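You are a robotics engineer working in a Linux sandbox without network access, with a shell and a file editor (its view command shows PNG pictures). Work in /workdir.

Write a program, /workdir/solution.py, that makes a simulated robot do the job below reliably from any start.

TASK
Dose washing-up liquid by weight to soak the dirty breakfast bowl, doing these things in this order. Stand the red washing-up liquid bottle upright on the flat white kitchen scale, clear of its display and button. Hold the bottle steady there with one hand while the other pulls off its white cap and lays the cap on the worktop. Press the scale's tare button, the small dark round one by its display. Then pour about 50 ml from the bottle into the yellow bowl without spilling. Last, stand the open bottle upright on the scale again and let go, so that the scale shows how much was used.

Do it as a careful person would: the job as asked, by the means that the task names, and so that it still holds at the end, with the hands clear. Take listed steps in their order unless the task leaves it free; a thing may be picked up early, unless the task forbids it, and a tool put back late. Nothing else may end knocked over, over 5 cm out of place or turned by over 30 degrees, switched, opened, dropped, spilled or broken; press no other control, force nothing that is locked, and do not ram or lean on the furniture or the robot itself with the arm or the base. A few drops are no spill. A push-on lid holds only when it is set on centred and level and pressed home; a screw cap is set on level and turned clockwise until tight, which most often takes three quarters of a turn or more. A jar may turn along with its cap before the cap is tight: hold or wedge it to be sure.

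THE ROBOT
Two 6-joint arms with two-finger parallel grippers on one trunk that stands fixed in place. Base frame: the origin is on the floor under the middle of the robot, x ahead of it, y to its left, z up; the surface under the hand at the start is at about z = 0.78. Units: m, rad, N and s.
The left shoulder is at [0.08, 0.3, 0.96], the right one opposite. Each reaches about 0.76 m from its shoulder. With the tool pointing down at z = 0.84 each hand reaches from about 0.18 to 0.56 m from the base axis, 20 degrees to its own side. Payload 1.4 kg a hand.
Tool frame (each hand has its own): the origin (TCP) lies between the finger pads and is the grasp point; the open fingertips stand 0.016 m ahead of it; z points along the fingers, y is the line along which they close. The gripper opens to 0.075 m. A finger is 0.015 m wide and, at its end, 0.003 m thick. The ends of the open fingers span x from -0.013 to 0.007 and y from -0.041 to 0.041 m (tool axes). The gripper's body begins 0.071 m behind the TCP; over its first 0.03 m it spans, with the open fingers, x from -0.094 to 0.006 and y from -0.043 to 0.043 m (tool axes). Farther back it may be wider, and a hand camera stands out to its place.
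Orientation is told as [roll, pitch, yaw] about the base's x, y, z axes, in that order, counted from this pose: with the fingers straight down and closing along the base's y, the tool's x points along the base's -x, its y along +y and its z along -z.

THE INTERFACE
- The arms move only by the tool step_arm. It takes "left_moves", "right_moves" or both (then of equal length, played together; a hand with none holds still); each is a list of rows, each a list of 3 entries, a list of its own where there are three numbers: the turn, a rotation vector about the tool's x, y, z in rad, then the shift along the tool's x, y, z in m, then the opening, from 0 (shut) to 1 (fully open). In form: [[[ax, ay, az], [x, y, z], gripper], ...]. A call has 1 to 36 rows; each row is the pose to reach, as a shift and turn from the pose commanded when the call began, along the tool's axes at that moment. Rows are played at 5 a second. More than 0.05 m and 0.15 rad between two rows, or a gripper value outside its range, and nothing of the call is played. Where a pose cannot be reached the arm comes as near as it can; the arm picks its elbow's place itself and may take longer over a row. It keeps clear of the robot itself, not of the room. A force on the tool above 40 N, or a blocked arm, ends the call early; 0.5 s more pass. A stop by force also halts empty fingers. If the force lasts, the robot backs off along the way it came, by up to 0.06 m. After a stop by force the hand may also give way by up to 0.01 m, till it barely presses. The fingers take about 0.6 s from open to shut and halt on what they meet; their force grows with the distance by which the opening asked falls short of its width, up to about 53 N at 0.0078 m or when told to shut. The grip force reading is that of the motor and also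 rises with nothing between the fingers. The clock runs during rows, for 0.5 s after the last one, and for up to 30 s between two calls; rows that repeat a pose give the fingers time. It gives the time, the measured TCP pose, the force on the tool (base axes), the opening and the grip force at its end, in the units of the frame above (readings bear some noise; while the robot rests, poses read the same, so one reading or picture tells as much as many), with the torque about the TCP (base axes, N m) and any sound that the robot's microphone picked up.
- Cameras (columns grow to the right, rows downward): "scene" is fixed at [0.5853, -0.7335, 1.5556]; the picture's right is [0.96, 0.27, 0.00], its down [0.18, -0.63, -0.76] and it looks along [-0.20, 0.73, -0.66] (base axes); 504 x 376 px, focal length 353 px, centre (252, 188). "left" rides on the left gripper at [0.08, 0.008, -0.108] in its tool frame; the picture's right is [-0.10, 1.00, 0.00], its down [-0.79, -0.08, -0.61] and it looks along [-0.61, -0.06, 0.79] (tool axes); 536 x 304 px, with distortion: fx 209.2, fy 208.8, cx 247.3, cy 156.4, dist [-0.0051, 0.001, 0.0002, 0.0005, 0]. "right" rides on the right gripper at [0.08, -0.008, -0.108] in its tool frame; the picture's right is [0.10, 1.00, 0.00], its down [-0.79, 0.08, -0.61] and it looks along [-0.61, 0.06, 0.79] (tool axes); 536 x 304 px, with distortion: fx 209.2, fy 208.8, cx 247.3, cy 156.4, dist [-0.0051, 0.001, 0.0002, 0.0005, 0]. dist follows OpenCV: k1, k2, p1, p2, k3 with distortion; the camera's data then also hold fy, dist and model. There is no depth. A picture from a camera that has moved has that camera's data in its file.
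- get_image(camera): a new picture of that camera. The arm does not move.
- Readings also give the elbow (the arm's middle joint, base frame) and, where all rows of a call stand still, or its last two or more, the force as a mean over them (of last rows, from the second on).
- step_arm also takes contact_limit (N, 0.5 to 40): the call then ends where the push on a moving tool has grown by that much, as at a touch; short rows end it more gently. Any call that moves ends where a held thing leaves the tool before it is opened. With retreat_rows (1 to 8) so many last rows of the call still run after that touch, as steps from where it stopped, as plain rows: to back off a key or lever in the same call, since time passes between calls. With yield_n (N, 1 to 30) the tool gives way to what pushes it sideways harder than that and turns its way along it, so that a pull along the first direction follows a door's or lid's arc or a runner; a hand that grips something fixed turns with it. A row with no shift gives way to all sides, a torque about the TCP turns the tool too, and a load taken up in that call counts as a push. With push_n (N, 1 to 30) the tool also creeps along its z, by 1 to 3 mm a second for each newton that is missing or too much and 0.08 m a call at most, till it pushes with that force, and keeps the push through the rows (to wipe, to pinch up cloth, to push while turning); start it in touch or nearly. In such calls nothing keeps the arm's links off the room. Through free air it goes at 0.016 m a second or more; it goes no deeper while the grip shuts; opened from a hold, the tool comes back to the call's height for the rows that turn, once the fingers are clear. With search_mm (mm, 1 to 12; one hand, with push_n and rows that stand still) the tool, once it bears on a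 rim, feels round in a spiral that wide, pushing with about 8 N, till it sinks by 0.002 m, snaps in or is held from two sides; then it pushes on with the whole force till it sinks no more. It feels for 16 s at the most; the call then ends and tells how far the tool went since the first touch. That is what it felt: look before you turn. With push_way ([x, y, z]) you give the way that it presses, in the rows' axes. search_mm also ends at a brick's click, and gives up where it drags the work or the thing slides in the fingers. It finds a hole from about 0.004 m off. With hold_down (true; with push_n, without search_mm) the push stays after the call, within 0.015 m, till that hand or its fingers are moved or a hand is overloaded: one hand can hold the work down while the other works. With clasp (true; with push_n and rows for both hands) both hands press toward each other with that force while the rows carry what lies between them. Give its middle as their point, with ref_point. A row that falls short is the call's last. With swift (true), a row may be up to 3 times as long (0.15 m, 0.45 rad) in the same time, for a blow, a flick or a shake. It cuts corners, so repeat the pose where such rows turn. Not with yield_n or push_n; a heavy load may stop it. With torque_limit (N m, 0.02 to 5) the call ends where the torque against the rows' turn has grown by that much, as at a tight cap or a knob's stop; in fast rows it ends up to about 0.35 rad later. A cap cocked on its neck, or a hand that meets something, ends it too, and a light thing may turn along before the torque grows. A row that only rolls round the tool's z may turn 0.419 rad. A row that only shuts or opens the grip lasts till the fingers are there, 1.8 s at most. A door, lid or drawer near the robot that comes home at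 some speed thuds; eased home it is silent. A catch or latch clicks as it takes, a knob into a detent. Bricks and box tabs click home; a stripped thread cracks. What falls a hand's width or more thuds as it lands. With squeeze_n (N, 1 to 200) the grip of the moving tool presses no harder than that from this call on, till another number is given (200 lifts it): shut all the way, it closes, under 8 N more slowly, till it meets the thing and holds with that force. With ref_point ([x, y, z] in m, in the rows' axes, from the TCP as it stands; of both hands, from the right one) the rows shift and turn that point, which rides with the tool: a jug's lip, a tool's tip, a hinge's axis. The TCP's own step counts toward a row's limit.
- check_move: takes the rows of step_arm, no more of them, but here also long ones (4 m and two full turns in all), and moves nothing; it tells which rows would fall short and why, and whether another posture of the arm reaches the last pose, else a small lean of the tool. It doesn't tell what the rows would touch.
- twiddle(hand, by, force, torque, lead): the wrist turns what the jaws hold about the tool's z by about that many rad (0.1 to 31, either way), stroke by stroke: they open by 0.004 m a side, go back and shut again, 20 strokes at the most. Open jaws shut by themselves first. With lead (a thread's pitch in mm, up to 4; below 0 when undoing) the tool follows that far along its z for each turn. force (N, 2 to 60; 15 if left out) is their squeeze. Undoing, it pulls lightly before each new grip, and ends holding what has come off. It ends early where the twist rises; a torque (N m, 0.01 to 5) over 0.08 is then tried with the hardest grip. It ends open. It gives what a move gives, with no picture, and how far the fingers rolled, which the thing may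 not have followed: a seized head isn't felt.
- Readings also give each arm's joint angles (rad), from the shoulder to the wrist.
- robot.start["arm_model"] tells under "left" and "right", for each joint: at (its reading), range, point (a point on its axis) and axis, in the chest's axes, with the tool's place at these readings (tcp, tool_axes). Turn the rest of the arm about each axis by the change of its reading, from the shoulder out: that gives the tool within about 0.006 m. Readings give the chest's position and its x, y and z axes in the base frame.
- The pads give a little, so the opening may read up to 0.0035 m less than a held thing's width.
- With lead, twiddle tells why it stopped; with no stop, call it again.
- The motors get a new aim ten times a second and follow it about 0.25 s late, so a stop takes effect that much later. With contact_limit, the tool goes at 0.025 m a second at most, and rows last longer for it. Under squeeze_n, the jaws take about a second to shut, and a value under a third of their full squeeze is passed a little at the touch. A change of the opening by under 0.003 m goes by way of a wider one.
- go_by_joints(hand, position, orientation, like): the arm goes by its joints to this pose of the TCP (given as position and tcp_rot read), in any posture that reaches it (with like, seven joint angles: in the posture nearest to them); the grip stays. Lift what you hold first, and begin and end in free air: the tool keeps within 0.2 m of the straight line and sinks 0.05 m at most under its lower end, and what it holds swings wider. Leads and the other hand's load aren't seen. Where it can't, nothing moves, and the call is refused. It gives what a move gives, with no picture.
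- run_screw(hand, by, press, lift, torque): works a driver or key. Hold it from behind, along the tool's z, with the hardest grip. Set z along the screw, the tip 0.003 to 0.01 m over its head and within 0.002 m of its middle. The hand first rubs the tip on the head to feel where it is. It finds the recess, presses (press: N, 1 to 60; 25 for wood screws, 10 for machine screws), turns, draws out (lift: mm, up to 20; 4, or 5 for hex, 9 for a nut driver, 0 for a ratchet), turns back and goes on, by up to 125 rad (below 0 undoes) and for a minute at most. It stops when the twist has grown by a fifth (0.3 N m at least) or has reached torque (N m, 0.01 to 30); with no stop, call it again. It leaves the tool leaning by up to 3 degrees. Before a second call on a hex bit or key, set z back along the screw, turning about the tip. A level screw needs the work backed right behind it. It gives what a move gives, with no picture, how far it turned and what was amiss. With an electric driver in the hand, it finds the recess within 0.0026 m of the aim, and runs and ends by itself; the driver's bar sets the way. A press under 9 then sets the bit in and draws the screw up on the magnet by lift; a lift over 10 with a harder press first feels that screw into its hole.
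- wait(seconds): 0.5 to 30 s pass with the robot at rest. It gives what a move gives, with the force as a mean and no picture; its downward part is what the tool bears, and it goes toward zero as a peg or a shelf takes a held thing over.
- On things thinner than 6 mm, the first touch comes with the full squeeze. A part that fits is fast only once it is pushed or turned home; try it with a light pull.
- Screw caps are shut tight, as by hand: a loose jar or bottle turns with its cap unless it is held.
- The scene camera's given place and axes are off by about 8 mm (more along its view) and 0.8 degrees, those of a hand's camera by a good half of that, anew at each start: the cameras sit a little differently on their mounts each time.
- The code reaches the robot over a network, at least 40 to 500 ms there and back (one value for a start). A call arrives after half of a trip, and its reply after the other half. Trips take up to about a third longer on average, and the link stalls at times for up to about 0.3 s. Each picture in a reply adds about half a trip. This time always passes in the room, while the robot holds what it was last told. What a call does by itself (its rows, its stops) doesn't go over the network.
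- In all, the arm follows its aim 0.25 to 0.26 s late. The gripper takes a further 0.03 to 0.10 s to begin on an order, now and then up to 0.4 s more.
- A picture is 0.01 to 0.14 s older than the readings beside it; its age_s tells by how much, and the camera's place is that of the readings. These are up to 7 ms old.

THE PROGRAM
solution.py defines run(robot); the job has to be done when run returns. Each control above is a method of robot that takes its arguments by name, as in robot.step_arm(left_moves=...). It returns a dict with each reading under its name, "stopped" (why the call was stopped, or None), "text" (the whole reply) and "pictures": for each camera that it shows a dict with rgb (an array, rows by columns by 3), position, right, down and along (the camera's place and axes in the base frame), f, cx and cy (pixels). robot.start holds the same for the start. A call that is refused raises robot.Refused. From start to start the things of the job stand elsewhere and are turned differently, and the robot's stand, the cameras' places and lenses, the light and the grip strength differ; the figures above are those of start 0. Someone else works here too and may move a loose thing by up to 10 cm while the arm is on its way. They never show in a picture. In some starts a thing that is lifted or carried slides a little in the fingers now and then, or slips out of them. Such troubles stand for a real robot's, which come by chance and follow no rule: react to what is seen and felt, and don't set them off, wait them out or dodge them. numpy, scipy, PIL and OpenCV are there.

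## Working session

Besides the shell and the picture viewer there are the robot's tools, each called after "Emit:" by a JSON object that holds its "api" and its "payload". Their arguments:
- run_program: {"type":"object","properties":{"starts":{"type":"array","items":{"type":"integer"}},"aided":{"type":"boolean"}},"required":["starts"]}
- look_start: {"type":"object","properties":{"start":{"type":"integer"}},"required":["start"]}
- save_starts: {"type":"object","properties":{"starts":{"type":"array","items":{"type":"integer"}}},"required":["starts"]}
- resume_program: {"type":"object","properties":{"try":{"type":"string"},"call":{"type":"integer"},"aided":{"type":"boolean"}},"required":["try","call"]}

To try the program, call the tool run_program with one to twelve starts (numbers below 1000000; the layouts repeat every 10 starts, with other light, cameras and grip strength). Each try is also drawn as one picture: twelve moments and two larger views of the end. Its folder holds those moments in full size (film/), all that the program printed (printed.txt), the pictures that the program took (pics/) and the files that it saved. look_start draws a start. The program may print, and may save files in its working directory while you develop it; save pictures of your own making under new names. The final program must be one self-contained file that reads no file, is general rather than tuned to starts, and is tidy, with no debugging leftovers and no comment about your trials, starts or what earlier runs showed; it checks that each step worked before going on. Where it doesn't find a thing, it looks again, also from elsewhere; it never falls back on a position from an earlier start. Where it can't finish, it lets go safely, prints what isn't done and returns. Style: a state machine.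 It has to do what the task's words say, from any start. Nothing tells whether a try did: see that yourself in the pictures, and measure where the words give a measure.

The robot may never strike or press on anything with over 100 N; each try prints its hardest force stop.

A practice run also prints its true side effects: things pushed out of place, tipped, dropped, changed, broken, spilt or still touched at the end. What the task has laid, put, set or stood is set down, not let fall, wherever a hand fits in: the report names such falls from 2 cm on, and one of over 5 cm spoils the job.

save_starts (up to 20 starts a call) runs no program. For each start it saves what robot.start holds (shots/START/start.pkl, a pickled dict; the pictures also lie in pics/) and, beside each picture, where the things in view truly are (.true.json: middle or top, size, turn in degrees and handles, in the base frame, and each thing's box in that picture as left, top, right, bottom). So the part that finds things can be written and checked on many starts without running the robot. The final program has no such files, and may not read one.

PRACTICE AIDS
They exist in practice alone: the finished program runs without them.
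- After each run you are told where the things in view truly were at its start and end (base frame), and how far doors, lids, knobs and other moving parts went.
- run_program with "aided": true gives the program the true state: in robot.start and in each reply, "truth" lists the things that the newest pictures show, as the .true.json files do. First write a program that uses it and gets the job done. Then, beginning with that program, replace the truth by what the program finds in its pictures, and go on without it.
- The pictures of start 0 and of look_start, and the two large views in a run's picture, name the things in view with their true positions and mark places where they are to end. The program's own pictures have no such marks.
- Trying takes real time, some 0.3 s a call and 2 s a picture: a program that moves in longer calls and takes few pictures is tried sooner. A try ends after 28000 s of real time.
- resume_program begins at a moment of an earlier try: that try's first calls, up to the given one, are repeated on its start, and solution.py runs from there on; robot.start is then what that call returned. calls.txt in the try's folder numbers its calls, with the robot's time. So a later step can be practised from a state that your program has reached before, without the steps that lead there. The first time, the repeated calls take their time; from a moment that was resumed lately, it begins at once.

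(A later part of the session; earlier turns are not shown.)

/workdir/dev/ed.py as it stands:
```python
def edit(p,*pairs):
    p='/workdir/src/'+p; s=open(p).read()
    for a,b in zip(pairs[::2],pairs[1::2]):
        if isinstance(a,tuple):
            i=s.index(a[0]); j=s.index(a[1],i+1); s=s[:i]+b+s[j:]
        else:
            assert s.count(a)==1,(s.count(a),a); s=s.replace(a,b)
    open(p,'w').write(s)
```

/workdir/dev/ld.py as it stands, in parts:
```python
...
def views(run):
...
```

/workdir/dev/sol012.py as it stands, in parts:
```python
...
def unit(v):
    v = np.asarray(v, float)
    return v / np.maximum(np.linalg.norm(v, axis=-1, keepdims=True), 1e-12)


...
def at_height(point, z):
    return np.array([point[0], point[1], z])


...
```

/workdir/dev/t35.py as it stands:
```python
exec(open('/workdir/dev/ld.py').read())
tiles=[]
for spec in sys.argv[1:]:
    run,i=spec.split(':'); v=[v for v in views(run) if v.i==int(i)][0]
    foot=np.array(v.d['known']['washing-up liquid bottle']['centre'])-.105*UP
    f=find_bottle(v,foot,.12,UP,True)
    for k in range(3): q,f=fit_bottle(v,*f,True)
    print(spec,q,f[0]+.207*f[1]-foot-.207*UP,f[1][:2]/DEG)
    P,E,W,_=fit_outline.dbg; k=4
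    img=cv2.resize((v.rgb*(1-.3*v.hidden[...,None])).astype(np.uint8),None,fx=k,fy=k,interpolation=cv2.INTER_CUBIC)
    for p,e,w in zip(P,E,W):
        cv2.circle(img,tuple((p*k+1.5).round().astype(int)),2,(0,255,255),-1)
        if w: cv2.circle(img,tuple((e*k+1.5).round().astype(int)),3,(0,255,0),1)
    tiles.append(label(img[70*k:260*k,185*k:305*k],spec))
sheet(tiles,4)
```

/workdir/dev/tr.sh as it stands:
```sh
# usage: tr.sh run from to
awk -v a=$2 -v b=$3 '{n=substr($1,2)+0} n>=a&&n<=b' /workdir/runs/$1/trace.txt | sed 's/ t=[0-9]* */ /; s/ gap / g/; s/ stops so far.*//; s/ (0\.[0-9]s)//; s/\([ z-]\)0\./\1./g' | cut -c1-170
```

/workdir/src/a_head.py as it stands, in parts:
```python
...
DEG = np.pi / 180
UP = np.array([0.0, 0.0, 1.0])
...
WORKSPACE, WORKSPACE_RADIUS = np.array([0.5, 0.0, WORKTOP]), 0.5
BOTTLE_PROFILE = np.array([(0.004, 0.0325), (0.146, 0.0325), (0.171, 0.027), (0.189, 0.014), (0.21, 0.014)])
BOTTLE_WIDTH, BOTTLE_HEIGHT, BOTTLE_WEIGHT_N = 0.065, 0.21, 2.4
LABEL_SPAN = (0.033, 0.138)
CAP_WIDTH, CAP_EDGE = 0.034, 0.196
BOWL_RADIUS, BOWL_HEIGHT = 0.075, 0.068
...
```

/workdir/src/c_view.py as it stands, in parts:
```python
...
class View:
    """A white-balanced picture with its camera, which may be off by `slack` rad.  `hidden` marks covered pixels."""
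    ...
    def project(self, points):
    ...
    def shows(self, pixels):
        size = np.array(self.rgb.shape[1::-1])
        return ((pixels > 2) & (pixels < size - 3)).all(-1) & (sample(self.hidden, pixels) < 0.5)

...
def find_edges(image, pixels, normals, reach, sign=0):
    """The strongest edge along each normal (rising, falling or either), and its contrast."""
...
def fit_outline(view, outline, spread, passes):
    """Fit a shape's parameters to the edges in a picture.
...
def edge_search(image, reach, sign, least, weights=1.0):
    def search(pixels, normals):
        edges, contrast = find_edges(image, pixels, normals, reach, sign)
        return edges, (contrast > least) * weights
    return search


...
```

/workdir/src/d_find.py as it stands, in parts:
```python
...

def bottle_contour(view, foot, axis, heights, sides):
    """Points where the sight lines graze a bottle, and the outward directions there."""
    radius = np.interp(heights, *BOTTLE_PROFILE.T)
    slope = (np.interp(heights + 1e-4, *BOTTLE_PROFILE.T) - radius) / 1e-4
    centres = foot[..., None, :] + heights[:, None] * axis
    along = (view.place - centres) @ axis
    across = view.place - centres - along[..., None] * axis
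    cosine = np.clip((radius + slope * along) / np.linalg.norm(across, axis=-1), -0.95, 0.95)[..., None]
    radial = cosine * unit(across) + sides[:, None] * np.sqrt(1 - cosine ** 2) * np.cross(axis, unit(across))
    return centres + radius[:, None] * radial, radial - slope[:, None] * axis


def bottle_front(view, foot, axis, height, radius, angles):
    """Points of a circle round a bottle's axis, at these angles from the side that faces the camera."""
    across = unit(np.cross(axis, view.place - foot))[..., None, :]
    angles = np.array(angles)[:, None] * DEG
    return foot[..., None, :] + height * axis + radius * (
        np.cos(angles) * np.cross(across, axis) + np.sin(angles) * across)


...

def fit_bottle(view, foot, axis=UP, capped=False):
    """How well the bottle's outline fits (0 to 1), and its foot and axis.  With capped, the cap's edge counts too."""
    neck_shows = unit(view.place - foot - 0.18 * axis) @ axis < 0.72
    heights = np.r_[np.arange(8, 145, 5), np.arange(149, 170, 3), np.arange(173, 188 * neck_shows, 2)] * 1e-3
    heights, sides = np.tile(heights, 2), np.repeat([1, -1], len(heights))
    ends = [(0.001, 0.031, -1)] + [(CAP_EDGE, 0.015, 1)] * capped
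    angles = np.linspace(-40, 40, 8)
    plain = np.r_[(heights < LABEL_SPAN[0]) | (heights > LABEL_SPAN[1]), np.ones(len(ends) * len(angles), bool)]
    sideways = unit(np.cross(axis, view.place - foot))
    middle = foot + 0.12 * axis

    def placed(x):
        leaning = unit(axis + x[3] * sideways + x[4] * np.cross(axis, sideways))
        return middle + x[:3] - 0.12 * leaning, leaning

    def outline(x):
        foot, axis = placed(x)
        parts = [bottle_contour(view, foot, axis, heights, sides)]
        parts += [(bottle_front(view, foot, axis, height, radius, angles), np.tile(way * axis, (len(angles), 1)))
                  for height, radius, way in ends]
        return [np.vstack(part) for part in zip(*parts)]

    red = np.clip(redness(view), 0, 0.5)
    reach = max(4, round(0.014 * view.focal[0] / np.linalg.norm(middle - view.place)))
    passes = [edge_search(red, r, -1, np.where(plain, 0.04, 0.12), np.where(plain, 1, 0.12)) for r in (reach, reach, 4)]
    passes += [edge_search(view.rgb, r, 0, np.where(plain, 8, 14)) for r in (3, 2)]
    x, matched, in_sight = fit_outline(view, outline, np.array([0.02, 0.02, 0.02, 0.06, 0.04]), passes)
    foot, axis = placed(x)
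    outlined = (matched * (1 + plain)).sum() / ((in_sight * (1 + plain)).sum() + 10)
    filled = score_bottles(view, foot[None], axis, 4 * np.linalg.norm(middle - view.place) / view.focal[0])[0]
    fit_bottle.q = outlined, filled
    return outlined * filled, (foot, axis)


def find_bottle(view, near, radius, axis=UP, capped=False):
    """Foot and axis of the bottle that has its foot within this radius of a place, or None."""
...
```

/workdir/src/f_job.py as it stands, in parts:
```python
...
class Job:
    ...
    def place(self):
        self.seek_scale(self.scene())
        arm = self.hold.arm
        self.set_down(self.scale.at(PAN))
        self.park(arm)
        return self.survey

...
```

View /workdir/dev/a.png

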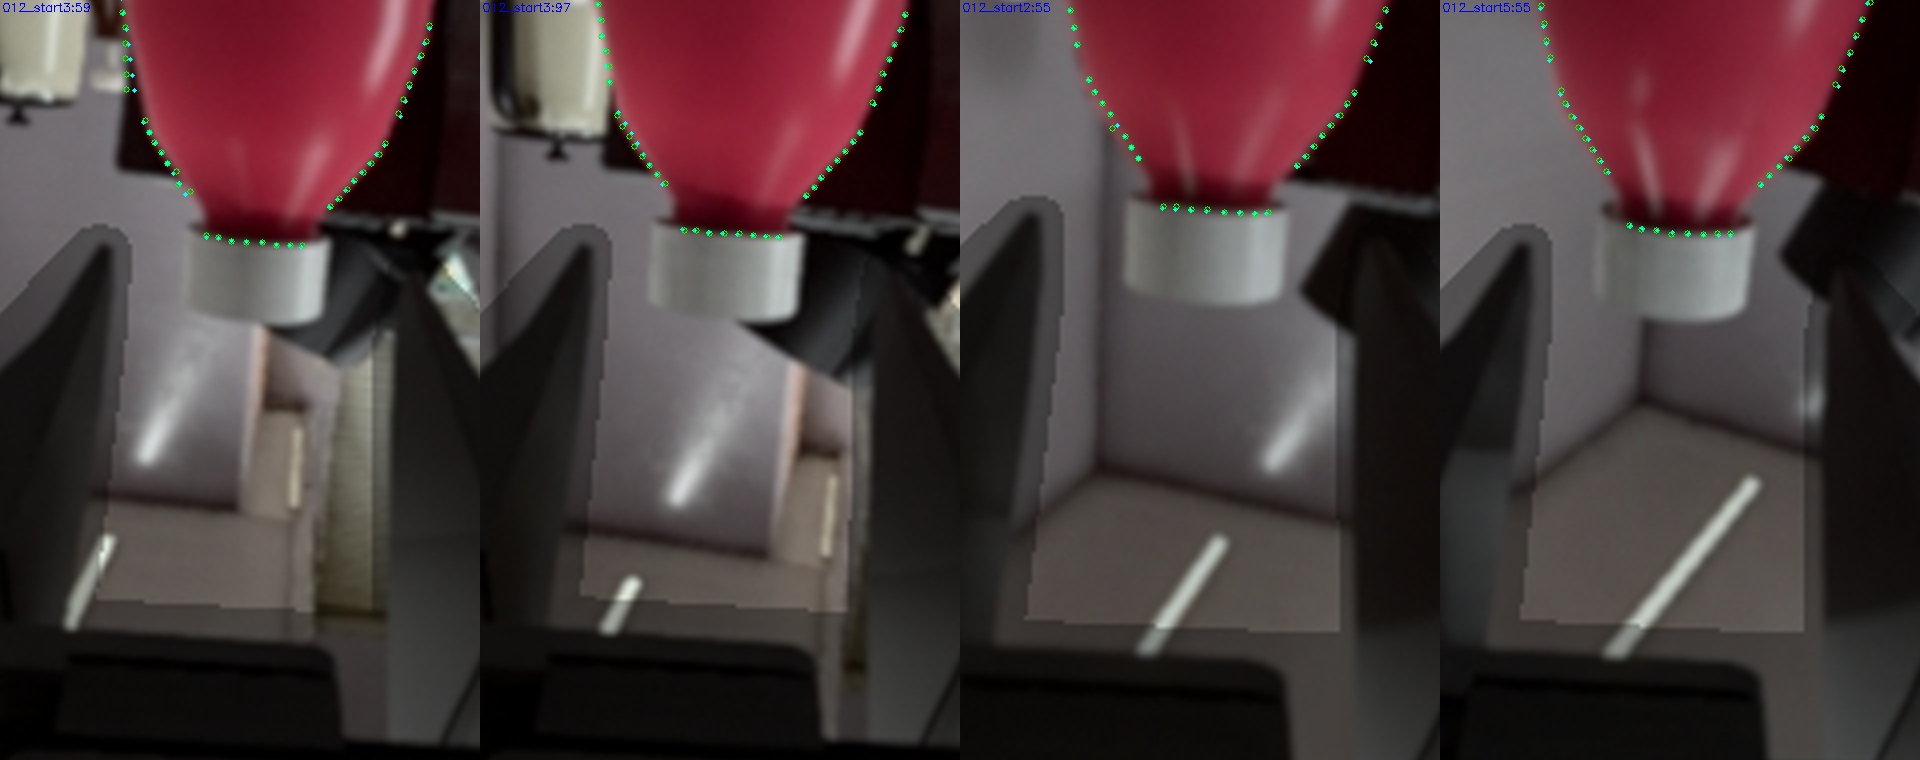

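```bash
cd /workdir && cat > dev/t36.py <<'EOF'
exec(open('/workdir/dev/ld.py').read())
V=[]
for run in ('012_start0','012_start2','012_start3','012_start5'):
    for v in views(run):
        if v.cam!='scene' and v.state in('UNCAP','STEADY','FETCH') and (v.i<110):
            foot=np.array(v.d['known']['washing-up liquid bottle']['centre'])-.105*UP
            f=find_bottle(v,foot,.12,UP,v.state=='UNCAP')
            if f: V.append((v,f,foot)); print(run,v.i,v.state,(f[0]+.105*f[1]-foot-.105*UP).round(3),'toward cam %.1f'%(f[1]@unit(at_height(v.place-foot,0))/DEG),'camh %.2f d %.2f'%(v.place[2]-foot[2],np.linalg.norm((v.place-foot)[:2])))
print(v.d['known']['washing-up liquid cap'],v.d['known']['washing-up liquid bottle'])
for v,f,foot in V: v.d=None
pickle.dump([(v.__dict__,f,foot) for v,f,foot in V],open('/tmp/V.pkl','wb'))
EOF
python3 dev/t36.py
```

```text
012_start0 9 FETCH [0.005 0.009 0.014] toward cam -0.0 camh 0.23 d 0.28
012_start0 11 FETCH [-0.     0.005  0.012] toward cam -1.0 camh 0.13 d 0.22
012_start0 13 FETCH [-0.004  0.001  0.01 ] toward cam 1.5 camh 0.07 d 0.19
012_start0 16 FETCH [-0.004  0.001  0.01 ] toward cam 0.8 camh 0.07 d 0.16
012_start0 35 STEADY [ 0.011 -0.001  0.012] toward cam -0.6 camh 0.22 d 0.27
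012_start0 37 STEADY [ 0.003 -0.001  0.009] toward cam 3.2 camh 0.14 d 0.22
012_start0 39 STEADY [-0.004 -0.003  0.01 ] toward cam 1.6 camh 0.05 d 0.18
012_start0 42 STEADY [-0.003 -0.001  0.01 ] toward cam 3.4 camh 0.05 d 0.16
012_start0 48 UNCAP [0.01  0.003 0.017] toward cam 6.7 camh 0.24 d 0.27
012_start0 50 UNCAP [0.006 0.01  0.016] toward cam 10.0 camh 0.19 d 0.21
012_start0 53 UNCAP [0.006 0.008 0.018] toward cam 8.6 camh 0.18 d 0.20
012_start0 57 UNCAP [0.005 0.009 0.018] toward cam 8.0 camh 0.18 d 0.17
012_start2 9 FETCH [ 0.006 -0.002  0.009] toward cam -0.7 camh 0.23 d 0.28
012_start2 11 FETCH [ 0.001 -0.002  0.005] toward cam -0.3 camh 0.13 d 0.23
012_start2 13 FETCH [-0.002  0.001 -0.006] toward cam 3.6 camh 0.06 d 0.19
012_start2 16 FETCH [-0.001  0.002 -0.002] toward cam 1.0 camh 0.05 d 0.17
012_start2 34 STEADY [-0.002  0.001  0.008] toward cam -0.2 camh 0.23 d 0.28
012_start2 36 STEADY [-0.002  0.004  0.004] toward cam 1.4 camh 0.13 d 0.23
012_start2 38 STEADY [-0.002  0.006 -0.002] toward cam 2.8 camh 0.04 d 0.20
012_start2 41 STEADY [-0.001  0.007  0.   ] toward cam 1.6 camh 0.03 d 0.17
012_start2 48 UNCAP [-0.    -0.002  0.005] toward cam 5.3 camh 0.25 d 0.27
012_start2 50 UNCAP [-0.003  0.006  0.007] toward cam 10.3 camh 0.19 d 0.22
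012_start2 52 UNCAP [-0.004  0.004  0.005] toward cam 6.8 camh 0.17 d 0.20
012_start2 55 UNCAP [-0.004  0.005  0.005] toward cam 5.8 camh 0.17 d 0.17
012_start3 9 FETCH [-0.003  0.017  0.   ] toward cam -1.4 camh 0.23 d 0.31
012_start3 11 FETCH [-0.006  0.009  0.004] toward cam -1.7 camh 0.11 d 0.25
012_start3 13 FETCH [-0.008  0.006  0.008] toward cam 1.6 camh 0.05 d 0.20
012_start3 16 FETCH [-0.007  0.005  0.009] toward cam 0.9 camh 0.06 d 0.18
012_start3 35 STEADY [0.005 0.006 0.007] toward cam -1.7 camh 0.23 d 0.28
012_start3 37 STEADY [-0.001  0.001  0.007] toward cam 0.3 camh 0.12 d 0.25
012_start3 39 STEADY [-0.005 -0.002  0.008] toward cam 1.0 camh 0.04 d 0.20
012_start3 43 STEADY [-0.005 -0.001  0.009] toward cam 1.1 camh 0.04 d 0.17
012_start3 50 UNCAP [ 0.002 -0.004  0.01 ] toward cam -0.5 camh 0.24 d 0.29
012_start3 52 UNCAP [ 0.001 -0.003  0.006] toward cam 7.8 camh 0.19 d 0.25
012_start3 55 UNCAP [0.    0.    0.007] toward cam 8.5 camh 0.16 d 0.22
012_start3 59 UNCAP [ 0.002 -0.009  0.004] toward cam 5.6 camh 0.17 d 0.19
012_start3 74 STEADY [0.005 0.006 0.007] toward cam -1.9 camh 0.23 d 0.28
012_start3 76 STEADY [-0.001  0.001  0.007] toward cam 0.8 camh 0.12 d 0.24
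012_start3 78 STEADY [-0.006 -0.001  0.008] toward cam 1.2 camh 0.04 d 0.20
012_start3 81 STEADY [-0.006 -0.002  0.009] toward cam 1.0 camh 0.04 d 0.17
012_start3 89 UNCAP [ 0.004 -0.002  0.01 ] toward cam 1.5 camh 0.25 d 0.29
012_start3 91 UNCAP [-0.    -0.004  0.008] toward cam 6.4 camh 0.18 d 0.24
012_start3 94 UNCAP [0.    0.    0.009] toward cam 4.5 camh 0.18 d 0.23
012_start3 97 UNCAP [0.001 0.003 0.009] toward cam 4.6 camh 0.18 d 0.19
012_start5 9 FETCH [-0.003 -0.003 -0.006] toward cam -1.2 camh 0.23 d 0.29
012_start5 11 FETCH [-0.002 -0.001 -0.006] toward cam -0.9 camh 0.11 d 0.23
012_start5 13 FETCH [ 0.     0.    -0.006] toward cam -1.6 camh 0.05 d 0.19
012_start5 15 FETCH [ 0.002 -0.    -0.002] toward cam -2.9 camh 0.05 d 0.16
012_start5 32 STEADY [-0.005  0.002 -0.002] toward cam -0.9 camh 0.23 d 0.27
012_start5 34 STEADY [-0.005  0.004 -0.004] toward cam -1.3 camh 0.12 d 0.23
012_start5 38 STEADY [ 0.001  0.001 -0.003] toward cam -0.8 camh 0.03 d 0.19
012_start5 41 STEADY [ 0.     0.001 -0.004] toward cam 2.1 camh 0.04 d 0.16
012_start5 47 UNCAP [-0.002 -0.003 -0.013] toward cam 4.1 camh 0.24 d 0.28
012_start5 49 UNCAP [ 0.001  0.003 -0.014] toward cam 4.3 camh 0.16 d 0.23
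012_start5 52 UNCAP [ 0.003  0.005 -0.012] toward cam 4.3 camh 0.14 d 0.20
012_start5 55 UNCAP [ 0.002  0.005 -0.011] toward cam 3.2 camh 0.14 d 0.17
{'name': 'washing-up liquid cap', 'centre': [0.492, -0.039, 0.789], 'size': [0.034, 0.034, 0.018], 'yaw': 178.0, 'tilt': 0, 'foot_top_z': [0.78, 0.798]} {'name': 'washing-up liquid bottle', 'centre': [0.628, -0.048, 0.903], 'size': [0.066, 0.064, 0.21], 'yaw': -64.0, 'tilt': 0, 'foot_top_z': [0.798, 1.008]}
```

```bash
cd /workdir && cat > dev/t37.py <<'EOF'
exec(open('/workdir/dev/ld.py').read())
V=[]
for d,f,foot in pickle.load(open('/tmp/V.pkl','rb')):
    v=View.__new__(View); v.__dict__=d; V.append((v,f,foot))
# fit with cylinder parts only (body, neck excluded, cap sides, cap edges, foot) and look at radial residuals elsewhere
def contour(view,foot,axis,heights,radius,sides,slope=0):
    centres=foot+heights[:,None]*axis; along=(view.place-centres)@axis; across=view.place-centres-along[:,None]*axis
    c=np.clip((radius+slope*along)/np.linalg.norm(across,axis=-1),-.95,.95)[:,None]
    radial=c*unit(across)+sides[:,None]*np.sqrt(1-c**2)*np.cross(axis,unit(across))
    return centres+radius[:,None]*radial,radial
R=[];T=[]
HH=np.arange(4,216,2)*1e-3
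for v,(foot,axis),tf in V:
    if np.linalg.norm((v.place-tf)[:2])>.21: continue
    H=np.tile(np.r_[np.arange(8,140,5),np.arange(199,212,1.5)]*1e-3,2); S=np.repeat([1,-1],len(H)//2); rad=np.where(H>.19,.017,.0325)
    sw=unit(np.cross(axis,v.place-foot)); mid=foot+.12*axis; ang=np.linspace(-40,40,8)
    def placed(x):
        l=unit(axis+x[3]*sw+x[4]*np.cross(axis,sw)); return mid+x[:3]-.12*l,l
    def outline(x):
        f,a=placed(x); parts=[contour(v,f,a,H,rad,S)]+[(bottle_front(v,f,a,h,r,ang),np.tile(w*a,(8,1))) for h,r,w in((.214,.017,1),(.196,.017,1))]
        return [np.vstack(p) for p in zip(*parts)]
    x,m,s=fit_outline(v,outline,np.array([.02,.02,.02,.1,.2]),[edge_search(v.rgb,r,0,10) for r in (5,4,3,2)])
    f,a=placed(x); capm=m[:len(H)][H>.19].sum()
    print(v.run,v.i,v.state,'toward %.1f -> %.1f'%tuple(z@unit(at_height(v.place-foot,0))/DEG for z in(axis,a)),'cap move',((f+.205*a-foot-.205*axis)@np.c_[unit(at_height(v.place-foot,0)),UP]).round(4),capm,m.sum())
    if capm<14: continue
    H2=np.tile(HH,2); S2=np.repeat([1,-1],len(HH)); r0=np.where(H2>.196,.017,np.interp(H2,*BOTTLE_PROFILE.T)); sl=np.where(H2>.19,0,(np.interp(H2+.004,*BOTTLE_PROFILE.T)-np.interp(H2-.004,*BOTTLE_PROFILE.T))/.008)
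    P,O=contour(v,f,a,H2,r0,S2,sl); px=v.project(P); n=v.project(P+1e-3*O)-px; k=np.linalg.norm(n,axis=1)
    e,c=find_edges(v.rgb,px,unit(n),4); dr=((e-px)*unit(n)).sum(1)/k; dr[(c<14)|~v.shows(px)]=np.nan
    R.append((r0*1e3+dr).reshape(2,-1).mean(0))
import warnings; warnings.simplefilter('ignore')
for h,r,n,sd in zip(HH,np.nanmedian(R,0),np.isfinite(R).sum(0),np.nanstd(R,0)):
    if h>.125 or round(h*1e3)%12==4: print('%.3f %.1f model %.1f n%d sd %.1f'%(h,r,np.interp(h,*BOTTLE_PROFILE.T)*1e3,n,sd))
EOF
python3 dev/t37.py
```

```text
012_start0 13 FETCH toward 1.7 -> 1.8 cap move [ 0.0005 -0.0007] 12 70
012_start0 16 FETCH toward 1.0 -> 3.2 cap move [ 0.0033 -0.009 ] 14 56
012_start0 39 STEADY toward 1.7 -> 2.5 cap move [ 0.0034 -0.0066] 12 64
012_start0 42 STEADY toward 3.6 -> 0.7 cap move [-0.0037  0.0156] 0 49
012_start0 53 UNCAP toward 8.8 -> 5.2 cap move [-0.0077  0.0002] 18 42
012_start0 57 UNCAP toward 8.2 -> -1.2 cap move [-0.0139 -0.0001] 18 37
012_start2 13 FETCH toward 3.6 -> 1.7 cap move [-0.0035  0.0008] 12 65
012_start2 16 FETCH toward 1.0 -> 0.9 cap move [0.0001 0.0085] 0 45
012_start2 38 STEADY toward 2.8 -> 3.9 cap move [0.0046 0.0061] 0 49
012_start2 41 STEADY toward 1.6 -> 1.0 cap move [-0.0032 -0.0006] 0 50
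012_start2 52 UNCAP toward 6.8 -> 2.3 cap move [-0.0072 -0.0006] 18 45
012_start2 55 UNCAP toward 5.8 -> -1.0 cap move [-0.0086 -0.0007] 18 40
012_start3 13 FETCH toward 1.7 -> 1.0 cap move [-0.0003 -0.0035] 14 70
012_start3 16 FETCH toward 1.0 -> 1.5 cap move [0.0016 0.0203] 0 40
012_start3 39 STEADY toward 1.0 -> 5.7 cap move [ 0.0121 -0.0125] 10 62
012_start3 43 STEADY toward 1.1 -> -1.8 cap move [-0.0065  0.0238] 0 51
012_start3 59 UNCAP toward 5.7 -> -3.8 cap move [-0.0229  0.0019] 18 50
012_start3 78 STEADY toward 1.1 -> -1.5 cap move [-0.0068  0.0033] 16 75
012_start3 81 STEADY toward 1.0 -> -2.8 cap move [-0.0087  0.0305] 0 45
012_start3 97 UNCAP toward 4.7 -> 2.1 cap move [-0.0037 -0.0005] 18 43
012_start5 13 FETCH toward -1.5 -> -0.2 cap move [ 0.0036 -0.0053] 18 74
012_start5 15 FETCH toward -2.9 -> -0.7 cap move [ 0.0044 -0.0058] 16 59
012_start5 38 STEADY toward -0.7 -> 1.0 cap move [ 0.0043 -0.0064] 16 67
012_start5 41 STEADY toward 2.1 -> 1.3 cap move [-0.0002  0.0035] 0 45
012_start5 52 UNCAP toward 4.4 -> -0.3 cap move [-0.006  -0.0005] 17 43
012_start5 55 UNCAP toward 3.3 -> -9.7 cap move [-0.0179 -0.0002] 16 35
0.004 30.6 model 32.5 n2 sd 0.9
0.016 32.1 model 32.5 n3 sd 0.1
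0.028 32.1 model 32.5 n4 sd 0.2
0.040 32.4 model 32.5 n6 sd 0.2
0.052 32.7 model 32.5 n5 sd 0.3
0.064 32.7 model 32.5 n6 sd 0.6
0.076 32.7 model 32.5 n5 sd 0.4
0.088 32.6 model 32.5 n5 sd 0.7
0.100 32.4 model 32.5 n4 sd 0.4
0.112 32.0 model 32.5 n9 sd 0.6
0.124 32.5 model 32.5 n12 sd 0.2
0.126 32.6 model 32.5 n13 sd 0.5
0.128 32.5 model 32.5 n13 sd 0.3
0.130 32.7 model 32.5 n13 sd 0.3
0.132 32.6 model 32.5 n13 sd 0.3
0.134 32.7 model 32.5 n12 sd 0.4
0.136 32.5 model 32.5 n12 sd 0.4
0.138 32.4 model 32.5 n13 sd 0.3
0.140 32.4 model 32.5 n14 sd 0.3
0.142 32.5 model 32.5 n14 sd 0.4
0.144 32.5 model 32.5 n14 sd 0.8
0.146 32.5 model 32.5 n14 sd 0.5
0.148 32.5 model 32.1 n14 sd 0.4
0.150 32.5 model 31.6 n14 sd 0.5
0.152 32.1 model 31.2 n14 sd 0.4
0.154 31.5 model 30.7 n14 sd 0.5
0.156 30.8 model 30.3 n14 sd 0.4
0.158 30.4 model 29.9 n14 sd 0.5
0.160 30.1 model 29.4 n14 sd 0.6
0.162 29.4 model 29.0 n14 sd 0.6
0.164 28.8 model 28.5 n13 sd 0.7
0.166 28.5 model 28.1 n14 sd 0.6
0.168 28.0 model 27.7 n14 sd 0.4
0.170 27.6 model 27.2 n14 sd 0.5
0.172 27.0 model 26.3 n14 sd 0.8
0.174 26.2 model 24.8 n13 sd 0.7
0.176 25.1 model 23.4 n14 sd 0.6
0.178 23.7 model 21.9 n13 sd 0.6
0.180 22.1 model 20.5 n14 sd 0.9
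0.182 20.5 model 19.1 n13 sd 0.9
0.184 18.8 model 17.6 n14 sd 1.0
0.186 17.3 model 16.2 n14 sd 1.3
0.188 16.0 model 14.7 n14 sd 1.2
0.190 14.6 model 14.0 n14 sd 1.2
0.192 13.2 model 14.0 n14 sd 1.2
0.194 12.9 model 14.0 n14 sd 1.0
0.196 13.8 model 14.0 n14 sd 1.1
0.198 15.6 model 14.0 n12 sd 1.4
0.200 16.8 model 14.0 n11 sd 0.6
0.202 16.9 model 14.0 n10 sd 0.7
0.204 16.8 model 14.0 n12 sd 1.0
0.206 17.0 model 14.0 n9 sd 0.2
0.208 16.7 model 14.0 n12 sd 0.3
0.210 16.8 model 14.0 n12 sd 0.4
0.212 16.9 model 14.0 n10 sd 0.4
0.214 16.8 model 14.0 n8 sd 0.2
```

```bash
cd /workdir && sed -i 's/if np.linalg.norm((v.place-tf)\[:2\])>.21: continue/if np.linalg.norm((v.place-tf)[:2])>.245 or v.state!="UNCAP": continue\n    t=unit(at_height(v.place-foot,0)); a0=unit(axis-t*(axis@t)+t*.02); foot=foot+.16*(axis-a0); axis=a0/; s/np.array(\[.02,.02,.02,.1,.2\])/np.array([.02,.02,.02,.1,.01])/' dev/t37.py && python3 dev/t37.py
```

```text
012_start0 50 UNCAP toward 1.2 -> 1.4 cap move [-0.0002 -0.0026] 18 40
012_start0 53 UNCAP toward 1.2 -> 1.4 cap move [-0.0021 -0.0012] 18 41
012_start0 57 UNCAP toward 1.2 -> 1.2 cap move [-0.0046 -0.0005] 13 35
012_start2 50 UNCAP toward 1.2 -> 1.4 cap move [-0.0055 -0.0023] 18 40
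012_start2 52 UNCAP toward 1.2 -> 1.3 cap move [-0.0033 -0.0011] 18 44
012_start2 55 UNCAP toward 1.2 -> 0.6 cap move [-0.0035 -0.0009] 18 41
012_start3 55 UNCAP toward 1.2 -> 1.4 cap move [-0.0061 -0.0007] 16 46
012_start3 59 UNCAP toward 1.2 -> 0.7 cap move [-0.0141  0.0015] 9 41
012_start3 91 UNCAP toward 1.2 -> 1.5 cap move [-0.0063 -0.0007] 18 53
012_start3 94 UNCAP toward 1.1 -> 1.4 cap move [-0.0032 -0.0004] 18 47
012_start3 97 UNCAP toward 1.1 -> 1.3 cap move [-0.0018 -0.0007] 18 44
012_start5 49 UNCAP toward 1.1 -> 1.2 cap move [-0.0035 -0.0006] 9 35
012_start5 52 UNCAP toward 1.1 -> 0.8 cap move [-0.0021 -0.0007] 16 42
012_start5 55 UNCAP toward 1.1 -> 0.7 cap move [-0.0021 -0.0006] 15 39
0.004 nan model 32.5 n0 sd nan
0.016 nan model 32.5 n0 sd nan
0.028 nan model 32.5 n0 sd nan
0.040 nan model 32.5 n0 sd nan
0.052 nan model 32.5 n0 sd nan
0.064 31.6 model 32.5 n1 sd 0.0
0.076 nan model 32.5 n0 sd nan
0.088 nan model 32.5 n0 sd nan
0.100 32.0 model 32.5 n3 sd 0.2
0.112 31.6 model 32.5 n8 sd 0.8
0.124 32.6 model 32.5 n11 sd 0.6
0.126 32.6 model 32.5 n11 sd 0.6
0.128 32.6 model 32.5 n11 sd 0.5
0.130 32.6 model 32.5 n11 sd 0.5
0.132 32.6 model 32.5 n11 sd 0.4
0.134 32.7 model 32.5 n11 sd 0.6
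0.136 32.7 model 32.5 n10 sd 0.6
0.138 32.3 model 32.5 n11 sd 0.6
0.140 32.3 model 32.5 n11 sd 0.7
0.142 32.5 model 32.5 n11 sd 0.6
0.144 32.5 model 32.5 n11 sd 0.6
0.146 32.3 model 32.5 n11 sd 0.7
0.148 32.4 model 32.1 n11 sd 0.6
0.150 32.3 model 31.6 n10 sd 0.3
0.152 31.9 model 31.2 n10 sd 0.3
0.154 31.3 model 30.7 n10 sd 0.4
0.156 30.7 model 30.3 n11 sd 0.6
0.158 30.3 model 29.9 n11 sd 0.6
0.160 29.9 model 29.4 n11 sd 0.8
0.162 29.2 model 29.0 n11 sd 0.7
0.164 28.6 model 28.5 n11 sd 0.6
0.166 28.2 model 28.1 n11 sd 0.6
0.168 27.9 model 27.7 n11 sd 0.5
0.170 27.8 model 27.2 n11 sd 0.6
0.172 27.1 model 26.3 n11 sd 0.6
0.174 26.1 model 24.8 n10 sd 0.4
0.176 25.1 model 23.4 n10 sd 0.2
0.178 23.6 model 21.9 n11 sd 0.4
0.180 22.2 model 20.5 n11 sd 0.3
0.182 20.7 model 19.1 n10 sd 0.4
0.184 19.4 model 17.6 n11 sd 0.6
0.186 17.9 model 16.2 n11 sd 0.4
0.188 16.0 model 14.7 n11 sd 0.6
0.190 14.5 model 14.0 n11 sd 0.5
0.192 13.2 model 14.0 n11 sd 0.3
0.194 12.5 model 14.0 n11 sd 0.4
0.196 15.0 model 14.0 n11 sd 1.1
0.198 16.0 model 14.0 n10 sd 0.5
0.200 16.9 model 14.0 n7 sd 0.1
0.202 16.9 model 14.0 n8 sd 0.1
0.204 16.9 model 14.0 n9 sd 0.5
0.206 16.9 model 14.0 n8 sd 0.1
0.208 16.9 model 14.0 n9 sd 0.2
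0.210 17.0 model 14.0 n10 sd 0.2
0.212 17.0 model 14.0 n9 sd 0.1
0.214 16.6 model 14.0 n7 sd 0.2
```

```bash
cd /workdir && cat > /tmp/e1.py <<'EOF'
exec(open('/workdir/dev/ed.py').read())
edit('a_head.py','''(0.146, 0.0325), (0.171, 0.027), (0.189, 0.014), (0.21, 0.014)])''','''(0.149, 0.0325), (0.174, 0.0265), (0.192, 0.013), (0.21, 0.014)])''',
'CAP_WIDTH, CAP_EDGE = 0.034, 0.196','CAP_WIDTH, CAP_SPAN = 0.034, (0.196, 0.214)')
edit('d_find.py',('def bottle_contour','    centres = foot'),'''def bottle_contour(view, foot, axis, heights, sides, profile=BOTTLE_PROFILE):
    """Points where the sight lines graze a bottle, and the outward directions there."""
    radius = np.interp(heights, *profile.T)
    slope = (np.interp(heights + 1e-4, *profile.T) - radius) / 1e-4
''',('def fit_bottle','    sideways = unit(np.cross(axis, view.place - foot))'),'''def fit_bottle(view, foot, axis=UP, capped=False):
    """How well the bottle's outline fits (0 to 1), and its foot and axis.  With capped, the cap's outline counts too."""
    def both_sides(millimetres):
        return np.tile(millimetres * 1e-3, 2), np.repeat([1, -1], len(millimetres))

    neck_shows = unit(view.place - foot - 0.18 * axis) @ axis < 0.72
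    body = both_sides(np.r_[np.arange(8, 149, 5), np.arange(152, 173, 3), np.arange(176, 191 * neck_shows, 2)])
    cap = both_sides(np.arange(199, 212 * capped))
    ends = [(0.001, 0.031, -1)] + [(CAP_SPAN[0], 0.016, 1)] * capped
    angles = np.linspace(-40, 40, 8)
    plain = np.r_[(body[0] < LABEL_SPAN[0]) | (body[0] > LABEL_SPAN[1]), np.ones(8 * len(ends) + len(cap[0]), bool)]
    white = np.arange(len(plain)) >= len(plain) - len(cap[0])
''',
'''        parts = [bottle_contour(view, foot, axis, heights, sides)]
''','''        parts = [bottle_contour(view, foot, axis, *body)]
''','''                  for height, radius, way in ends]
''','''                  for height, radius, way in ends]
        parts += [bottle_contour(view, foot, axis, *cap, np.array([(0, CAP_WIDTH / 2)]))]
''','''    passes = [edge_search(red, r, -1, np.where(plain, 0.04, 0.12), np.where(plain, 1, 0.12)) for r in (reach, reach, 4)]
    passes += [edge_search(view.rgb, r, 0, np.where(plain, 8, 14)) for r in (3, 2)]
''','''    passes = [edge_search(red, r, -1, np.where(plain, 0.04, 0.12), np.where(plain, ~white, 0.12))
              for r in (reach, reach, 4)]
    passes += [edge_search(view.rgb, r, 0, np.where(plain, 8, 14)) for r in (4, 3, 2)[not capped:]]
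''')
EOF
python3 /tmp/e1.py; python3 dev/t36.py | cut -c1-90 | awk '/UNCAP/ || NR%4==0'; python3 dev/t35.py 012_start3:59 012_start3:97 012_start2:55 012_start5:55
```

```text
012_start0 16 FETCH [-0.004  0.001  0.012] toward cam 0.4 camh 0.07 d 0.16
012_start0 42 STEADY [-0.003 -0.001  0.007] toward cam 3.2 camh 0.05 d 0.16
012_start0 48 UNCAP [0.008 0.    0.014] toward cam 2.4 camh 0.24 d 0.27
012_start0 50 UNCAP [0.006 0.007 0.014] toward cam 4.8 camh 0.19 d 0.21
012_start0 53 UNCAP [0.006 0.009 0.018] toward cam 3.6 camh 0.18 d 0.20
012_start0 57 UNCAP [0.003 0.004 0.017] toward cam -2.9 camh 0.18 d 0.17
012_start2 16 FETCH [-0.     0.002 -0.003] toward cam 0.9 camh 0.05 d 0.17
012_start2 41 STEADY [-0.001  0.006 -0.   ] toward cam 0.9 camh 0.03 d 0.17
012_start2 48 UNCAP [-0.003 -0.006  0.003] toward cam 0.8 camh 0.25 d 0.27
012_start2 50 UNCAP [-0.003  0.006  0.005] toward cam 4.7 camh 0.19 d 0.22
012_start2 52 UNCAP [-0.004  0.005  0.004] toward cam 2.7 camh 0.17 d 0.20
012_start2 55 UNCAP [-0.005  0.005  0.004] toward cam 0.3 camh 0.17 d 0.17
012_start3 16 FETCH [-0.008  0.005  0.006] toward cam 2.3 camh 0.06 d 0.18
012_start3 43 STEADY [-0.005 -0.002  0.009] toward cam 0.3 camh 0.04 d 0.17
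012_start3 50 UNCAP [ 0.003 -0.003  0.008] toward cam 4.1 camh 0.24 d 0.29
012_start3 52 UNCAP [ 0.001 -0.003  0.005] toward cam 3.6 camh 0.19 d 0.25
012_start3 55 UNCAP [ 0.    -0.001  0.006] toward cam 2.9 camh 0.16 d 0.22
012_start3 59 UNCAP [ 0.    -0.001  0.006] toward cam 2.5 camh 0.17 d 0.19
012_start3 81 STEADY [-0.006 -0.002  0.009] toward cam 1.1 camh 0.04 d 0.17
012_start3 89 UNCAP [ 0.004 -0.002  0.008] toward cam 2.3 camh 0.25 d 0.29
012_start3 91 UNCAP [ 0.    -0.002  0.007] toward cam 2.0 camh 0.18 d 0.24
012_start3 94 UNCAP [-0.     0.001  0.008] toward cam 1.9 camh 0.18 d 0.23
012_start3 97 UNCAP [0.    0.002 0.008] toward cam 1.2 camh 0.18 d 0.19
012_start5 15 FETCH [ 0.002 -0.001 -0.004] toward cam -3.7 camh 0.05 d 0.16
012_start5 41 STEADY [ 0.     0.    -0.007] toward cam 2.6 camh 0.04 d 0.16
012_start5 47 UNCAP [-0.003 -0.002 -0.016] toward cam -0.1 camh 0.24 d 0.28
012_start5 49 UNCAP [ 0.     0.002 -0.014] toward cam -3.8 camh 0.16 d 0.23
012_start5 52 UNCAP [ 0.001  0.004 -0.013] toward cam -1.4 camh 0.14 d 0.20
012_start5 55 UNCAP [-0.     0.002 -0.01 ] toward cam -8.0 camh 0.14 d 0.17
012_start3:59 0.6123391410219993 [-0.0022 -0.0054  0.0059] [-1.328  -2.6516]
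012_start3:97 0.6427430450757626 [-0.0019 -0.0004  0.0082] [-1.1372 -1.3456]
012_start2:55 0.594351020005207 [-0.001   0.0028  0.0038] [ 2.4024 -0.7904]
012_start5:55 0.549629738977763 [ 0.013   0.014  -0.0108] [7.5313 7.227 ]
```

```bash
cd /workdir && cat > /tmp/e1.py <<'EOF'
exec(open('/workdir/dev/ed.py').read())
edit('d_find.py','''    x, matched, in_sight = fit_outline(view, outline, np.array([0.02, 0.02, 0.02, 0.06, 0.04]), passes)
''','''    spread = np.array([0.02, 0.02, 0.02, *((0.03, 0.007) if capped else (0.06, 0.025))])
    x, matched, in_sight = fit_outline(view, outline, spread, passes)
''')
EOF
python3 /tmp/e1.py; cat > dev/t38.py <<'EOF'
# chained close looks as in take_hold; prints grasp point error vs truth
exec(open('/workdir/dev/ld.py').read())
for run in sys.argv[1:]:
    last=None
    for v in views(run):
        if v.cam!='scene' and v.state in('UNCAP','STEADY','FETCH','LIFT'):
            tf=np.array(v.d['known']['washing-up liquid bottle']['centre'])-.105*UP
            if last is None or last[0]!=v.state or v.i-last[1]>5: f=(tf+[.01,-.01,0],UP); print('\n',run,v.i,v.state,end=' ')
            last=v.state,v.i; h=.207 if v.state=='UNCAP' else .1
            g=find_bottle(v,f[0],.12,f[1],v.state=='UNCAP')
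            if g: f=g; print(((f[0]+h*f[1]-tf-h*UP)*1e3).round().astype(int),(f[1][:2]/DEG).round().astype(int),end=' ')
            else: print('NONE',end=' ')
EOF
python3 dev/t38.py 012_start0 012_start2 012_start3 012_start5
```

```text
 012_start0 9 FETCH [ 6 10 12] [-2 -5] [ 0  6 10] [-2 -5] [-3  2  9] [-3 -4] [-3  1 12] [-3 -4] 
 012_start0 35 STEADY [12 -2 10] [-6 -1] [ 4 -2  8] [-5  1] [-4 -5 10] [-5  0] [-3 -2  7] [-6  2] 
 012_start0 48 UNCAP [ 0  1 14] [-4  2] [-3  5 13] [-4  2] [-3  9 17] [-4  1] [-4  8 17] [-4  1] 
 012_start0 103 LIFT [11 11 24] [-3  2] [ 2  8 23] [-4  1] [-3  8 23] [-4  0] [-5  7 21] [-4  1] 
 012_start2 9 FETCH [ 7 -2  7] [ 0 -1] [ 1 -2  3] [ 0 -1] [-1  0 -7] [-3  1] [-1  3 -5] [-2  0] 
 012_start2 34 STEADY [-1  0  6] [0 0] [-2  4  2] [-1  1] [-2  3 -1] [-1  1] [-1  6  0] [-1  1] 
 012_start2 48 UNCAP [ 1 -7  2] [ 2 -1] [0 0 5] [ 2 -1] [-1  1  3] [ 2 -1] [-1  3  4] [ 2 -1] 
 012_start2 97 LIFT [3 7 8] [ 2 -1] [-4  5  9] [ 3 -1] [-4  3 10] [ 2 -2] [-6  2  7] [ 2 -2] 
 012_start3 9 FETCH [-3 17 -2] [-2 -3] [-5  9  3] [-1 -3] [-7  6  7] [-2 -2] [-7  5  6] [-3 -1] 
 012_start3 35 STEADY [5 6 5] [-2 -1] [-1  1  5] [-2  0] [-5 -3  7] [-3  0] [-5 -2  9] [-3  0] 
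 012_start3 50 UNCAP [ 0 -5  6] [-1  0] [-2 -6  4] [-1 -1] [-2 -4  6] [-1 -1] [-2 -3  6] [-1 -1] 
 012_start3 74 STEADY [5 6 5] [-3 -2] [0 1 6] [-2  0] [-5 -2  7] [-3  0] [-6 -2  9] [-3  0] 
 012_start3 89 UNCAP [ 2 -2  7] [-1  0] [-2 -4  7] [-1 -1] [-2 -1  8] [-1 -1] [-2  0  8] [-1 -1] 
 012_start3 141 LIFT [ 2  9 15] [1 1] [-2  7 16] [1 0] [-5  5 15] [-1 -1] [-5  4 13] [-1 -2] 
 012_start5 9 FETCH [-3 -4 -8] [2 1] [-1 -2 -8] [2 1] [ 0  0 -9] [2 1] [ 1  0 -5] [4 0] 
 012_start5 32 STEADY [-4  1 -4] [2 0] [-5  4 -6] [3 0] [ 1  1 -3] [ 3 -1] [ 0  0 -5] [2 3] 
 012_start5 47 UNCAP [  4  -5 -16] [ 4 -2] [  7   2 -15] [ 3 -1] [  9   1 -13] [ 4 -2] [  9   3 -12] [ 4 -2] 
 012_start5 98 LIFT [  5   3 -16] [ 2 -1] [  8   5 -14] [ 2 -2] [ 10   5 -11] [ 3 -1] [ 8  6 -9] [ 4 -1] 
 012_start5 171 FETCH [-2 -6 -3] [0 1] [ -1  -2 -11] [ 0 -1] [  2   1 -15] [ 1 -1] [  2   2 -16] [ 0 -1] [  3   2 -12] [ 1 -1] [  2   3 -14] [ 0 -1] 
```

```bash
cd /workdir && sh dev/tr.sh 012_start5 149 172; sh dev/tr.sh 012_start5 180 204 | grep -v '1r'
```

```text
#149 aligned_on_neck  q .6502 -5 -9
#149 find_bowl .539 -.280 .848 
#149 pool_volume 64.6 q .0458 .0487 59
#149 == PUT_BACK | B .505 -.380 .946 93d z.896
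#150 r 6r .511 -.367 .957 cmd 8 -3 19 g63.4 | B .506 -.372 .963 58d z.869 
#151 l 18r .243 .213 1.081 cmd -2 2 -1 g0.0 | B .506 -.372 .963 58d z.869 
#152 r 12r .531 -.288 1.001 cmd 5 0 12 g63.4 | B .521 -.289 1.004 8d z.894 
#152 == PLACE | B .521 -.289 1.004 8d z.894
#153 find_scale .640 -.156 .800 rot -0 -0 -180 q .6434
#154 r 9r .695 -.261 1.013 cmd 2 2 8 g63.4 | B .685 -.268 1.015 7d z.905 
#155 r 6r .696 -.260 .935 cmd 2 1 -1 g63.4 | B .686 -.265 .937 7d z.828 
#156 r 1r .696 -.258 .931 cmd 1 -1 -7 g63.4 | B .686 -.264 .933 7d z.824 
#157 r 1r .694 -.259 .921 cmd 3 -2 -2 g63.4 | B .684 -.264 .922 6d z.814 
#158 r 2r .692 -.259 .912 cmd 4 -2 -0 g63.4 | B .682 -.264 .914 5d z.806 
#159 r 2r .692 -.259 .905 cmd 4 -2 0 g63.4 | B .682 -.264 .907 5d z.799 
#160 r 2r .693 -.259 .898 cmd 4 -1 0 g63.4 | B .683 -.264 .900 5d z.792 
#161 r 2r .693 -.260 .891 cmd 4 -1 -0 g63.4 | B .683 -.264 .893 5d z.785 
#162 r 2r .694 -.259 .885 cmd 3 -2 -1 g63.4 | B .684 -.264 .887 5d z.779 
#163 r 2r .695 -.260 .885 cmd 2 -1 -8 g63.4 | B .685 -.265 .887 6d z.779 
#164 r 2r .696 -.259 .885 cmd 0 -2 -15 g63.4 | B .686 -.265 .887 6d z.779 
#165 r 1r .696 -.259 .886 cmd 0 -0 -1 g63.4 | B .686 -.265 .888 6d z.779 
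#166 r 1r .696 -.259 .886 cmd 0 -0 -1 g74.9 | B .696 -.257 .885 0d z.78 
#167 r 8r .647 -.328 .894 cmd -1 -0 7 g74.9 | B .696 -.257 .885 0d z.78 
#168 r 17r .244 -.215 1.081 cmd -3 -0 -1 g74.9 | B .696 -.257 .885 0d z.78 
#168 == SURVEY | B .696 -.257 .885 0d z.78
#169 find_scale .706 -.120 .800 rot 0 0 0 q .6451 (1.2s)
#169 find_bowl .552 -.289 .852 
#169 find_bottle .720 -.230 .886 lean -3.3 -6.2 q .8117 .3809 (1.5s)
#169 bottle .721 -.228 .780 bowl .553 -.285 .848 pan .651 -.016 .798 yaw 0 true bowl .540 -.287 .814 scale .640 -.040 .789
#169 == FETCH | B .696 -.257 .885 0d z.78
#170 r 11r .594 -.160 1.030 cmd 4 -1 0 g74.9 | B .696 -.257 .885 0d z.78 
#171 find_bottle .694 -.263 .884 lean .3 .6 q .8696 .8857
#172 r 4r .607 -.213 .950 cmd -1 -2 -11 g74.9 | B .696 -.257 .885 0d z.78 
#180 find_bottle .700 -.256 .879 lean 1.9 -1.8 q .6587 .8840
#184 find_bottle .702 -.258 .884 lean 2.8 -2.1 q .6484 .8417 (1.0s)
#188 find_bottle .700 -.256 .881 lean 2.0 -2.1 q .7222 .5860 (1.0s)
#189 r 4r .701 -.255 .899 cmd 1 -0 -5 g74.9 | B .696 -.257 .885 0d z.78 
#190 r 2r .700 -.255 .883 cmd 1 -1 -5 g74.9 | B .696 -.257 .885 0d z.78 
#192 r 6r .700 -.255 .932 cmd 6 1 32 g63.9 | B .695 -.258 .932 0d z.827 
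#192 == PLACE | B .695 -.258 .932 0d z.827
#193 find_scale None q .5393
#194 r 15r .632 -.045 .953 cmd 5 6 17 g63.9 | B .624 -.051 .954 4d z.846 
#195 r 2r .630 -.044 .929 cmd 5 7 15 g63.9 | B .623 -.050 .930 2d z.824 
#196 r 2r .631 -.043 .925 cmd 5 6 11 g63.9 | B .624 -.048 .926 2d z.82 
#197 r 2r .631 -.042 .918 cmd 4 5 11 g63.9 | B .624 -.048 .920 2d z.813 
#198 r 2r .631 -.042 .912 cmd 4 5 11 g63.9 | B .624 -.048 .913 2d z.807 
#199 r 2r .631 -.042 .904 cmd 4 5 11 g63.9 | B .624 -.048 .906 2d z.799 
#200 r 2r .633 -.042 .902 cmd 3 5 6 g63.9 | B .625 -.047 .904 3d z.797 
#201 r 2r .635 -.041 .902 cmd 1 4 -1 g63.9 | B .627 -.046 .905 4d z.797 
#204 r 8r .570 -.095 .910 cmd -0 -0 8 g75.1 | B .628 -.048 .903 0d z.798 
```

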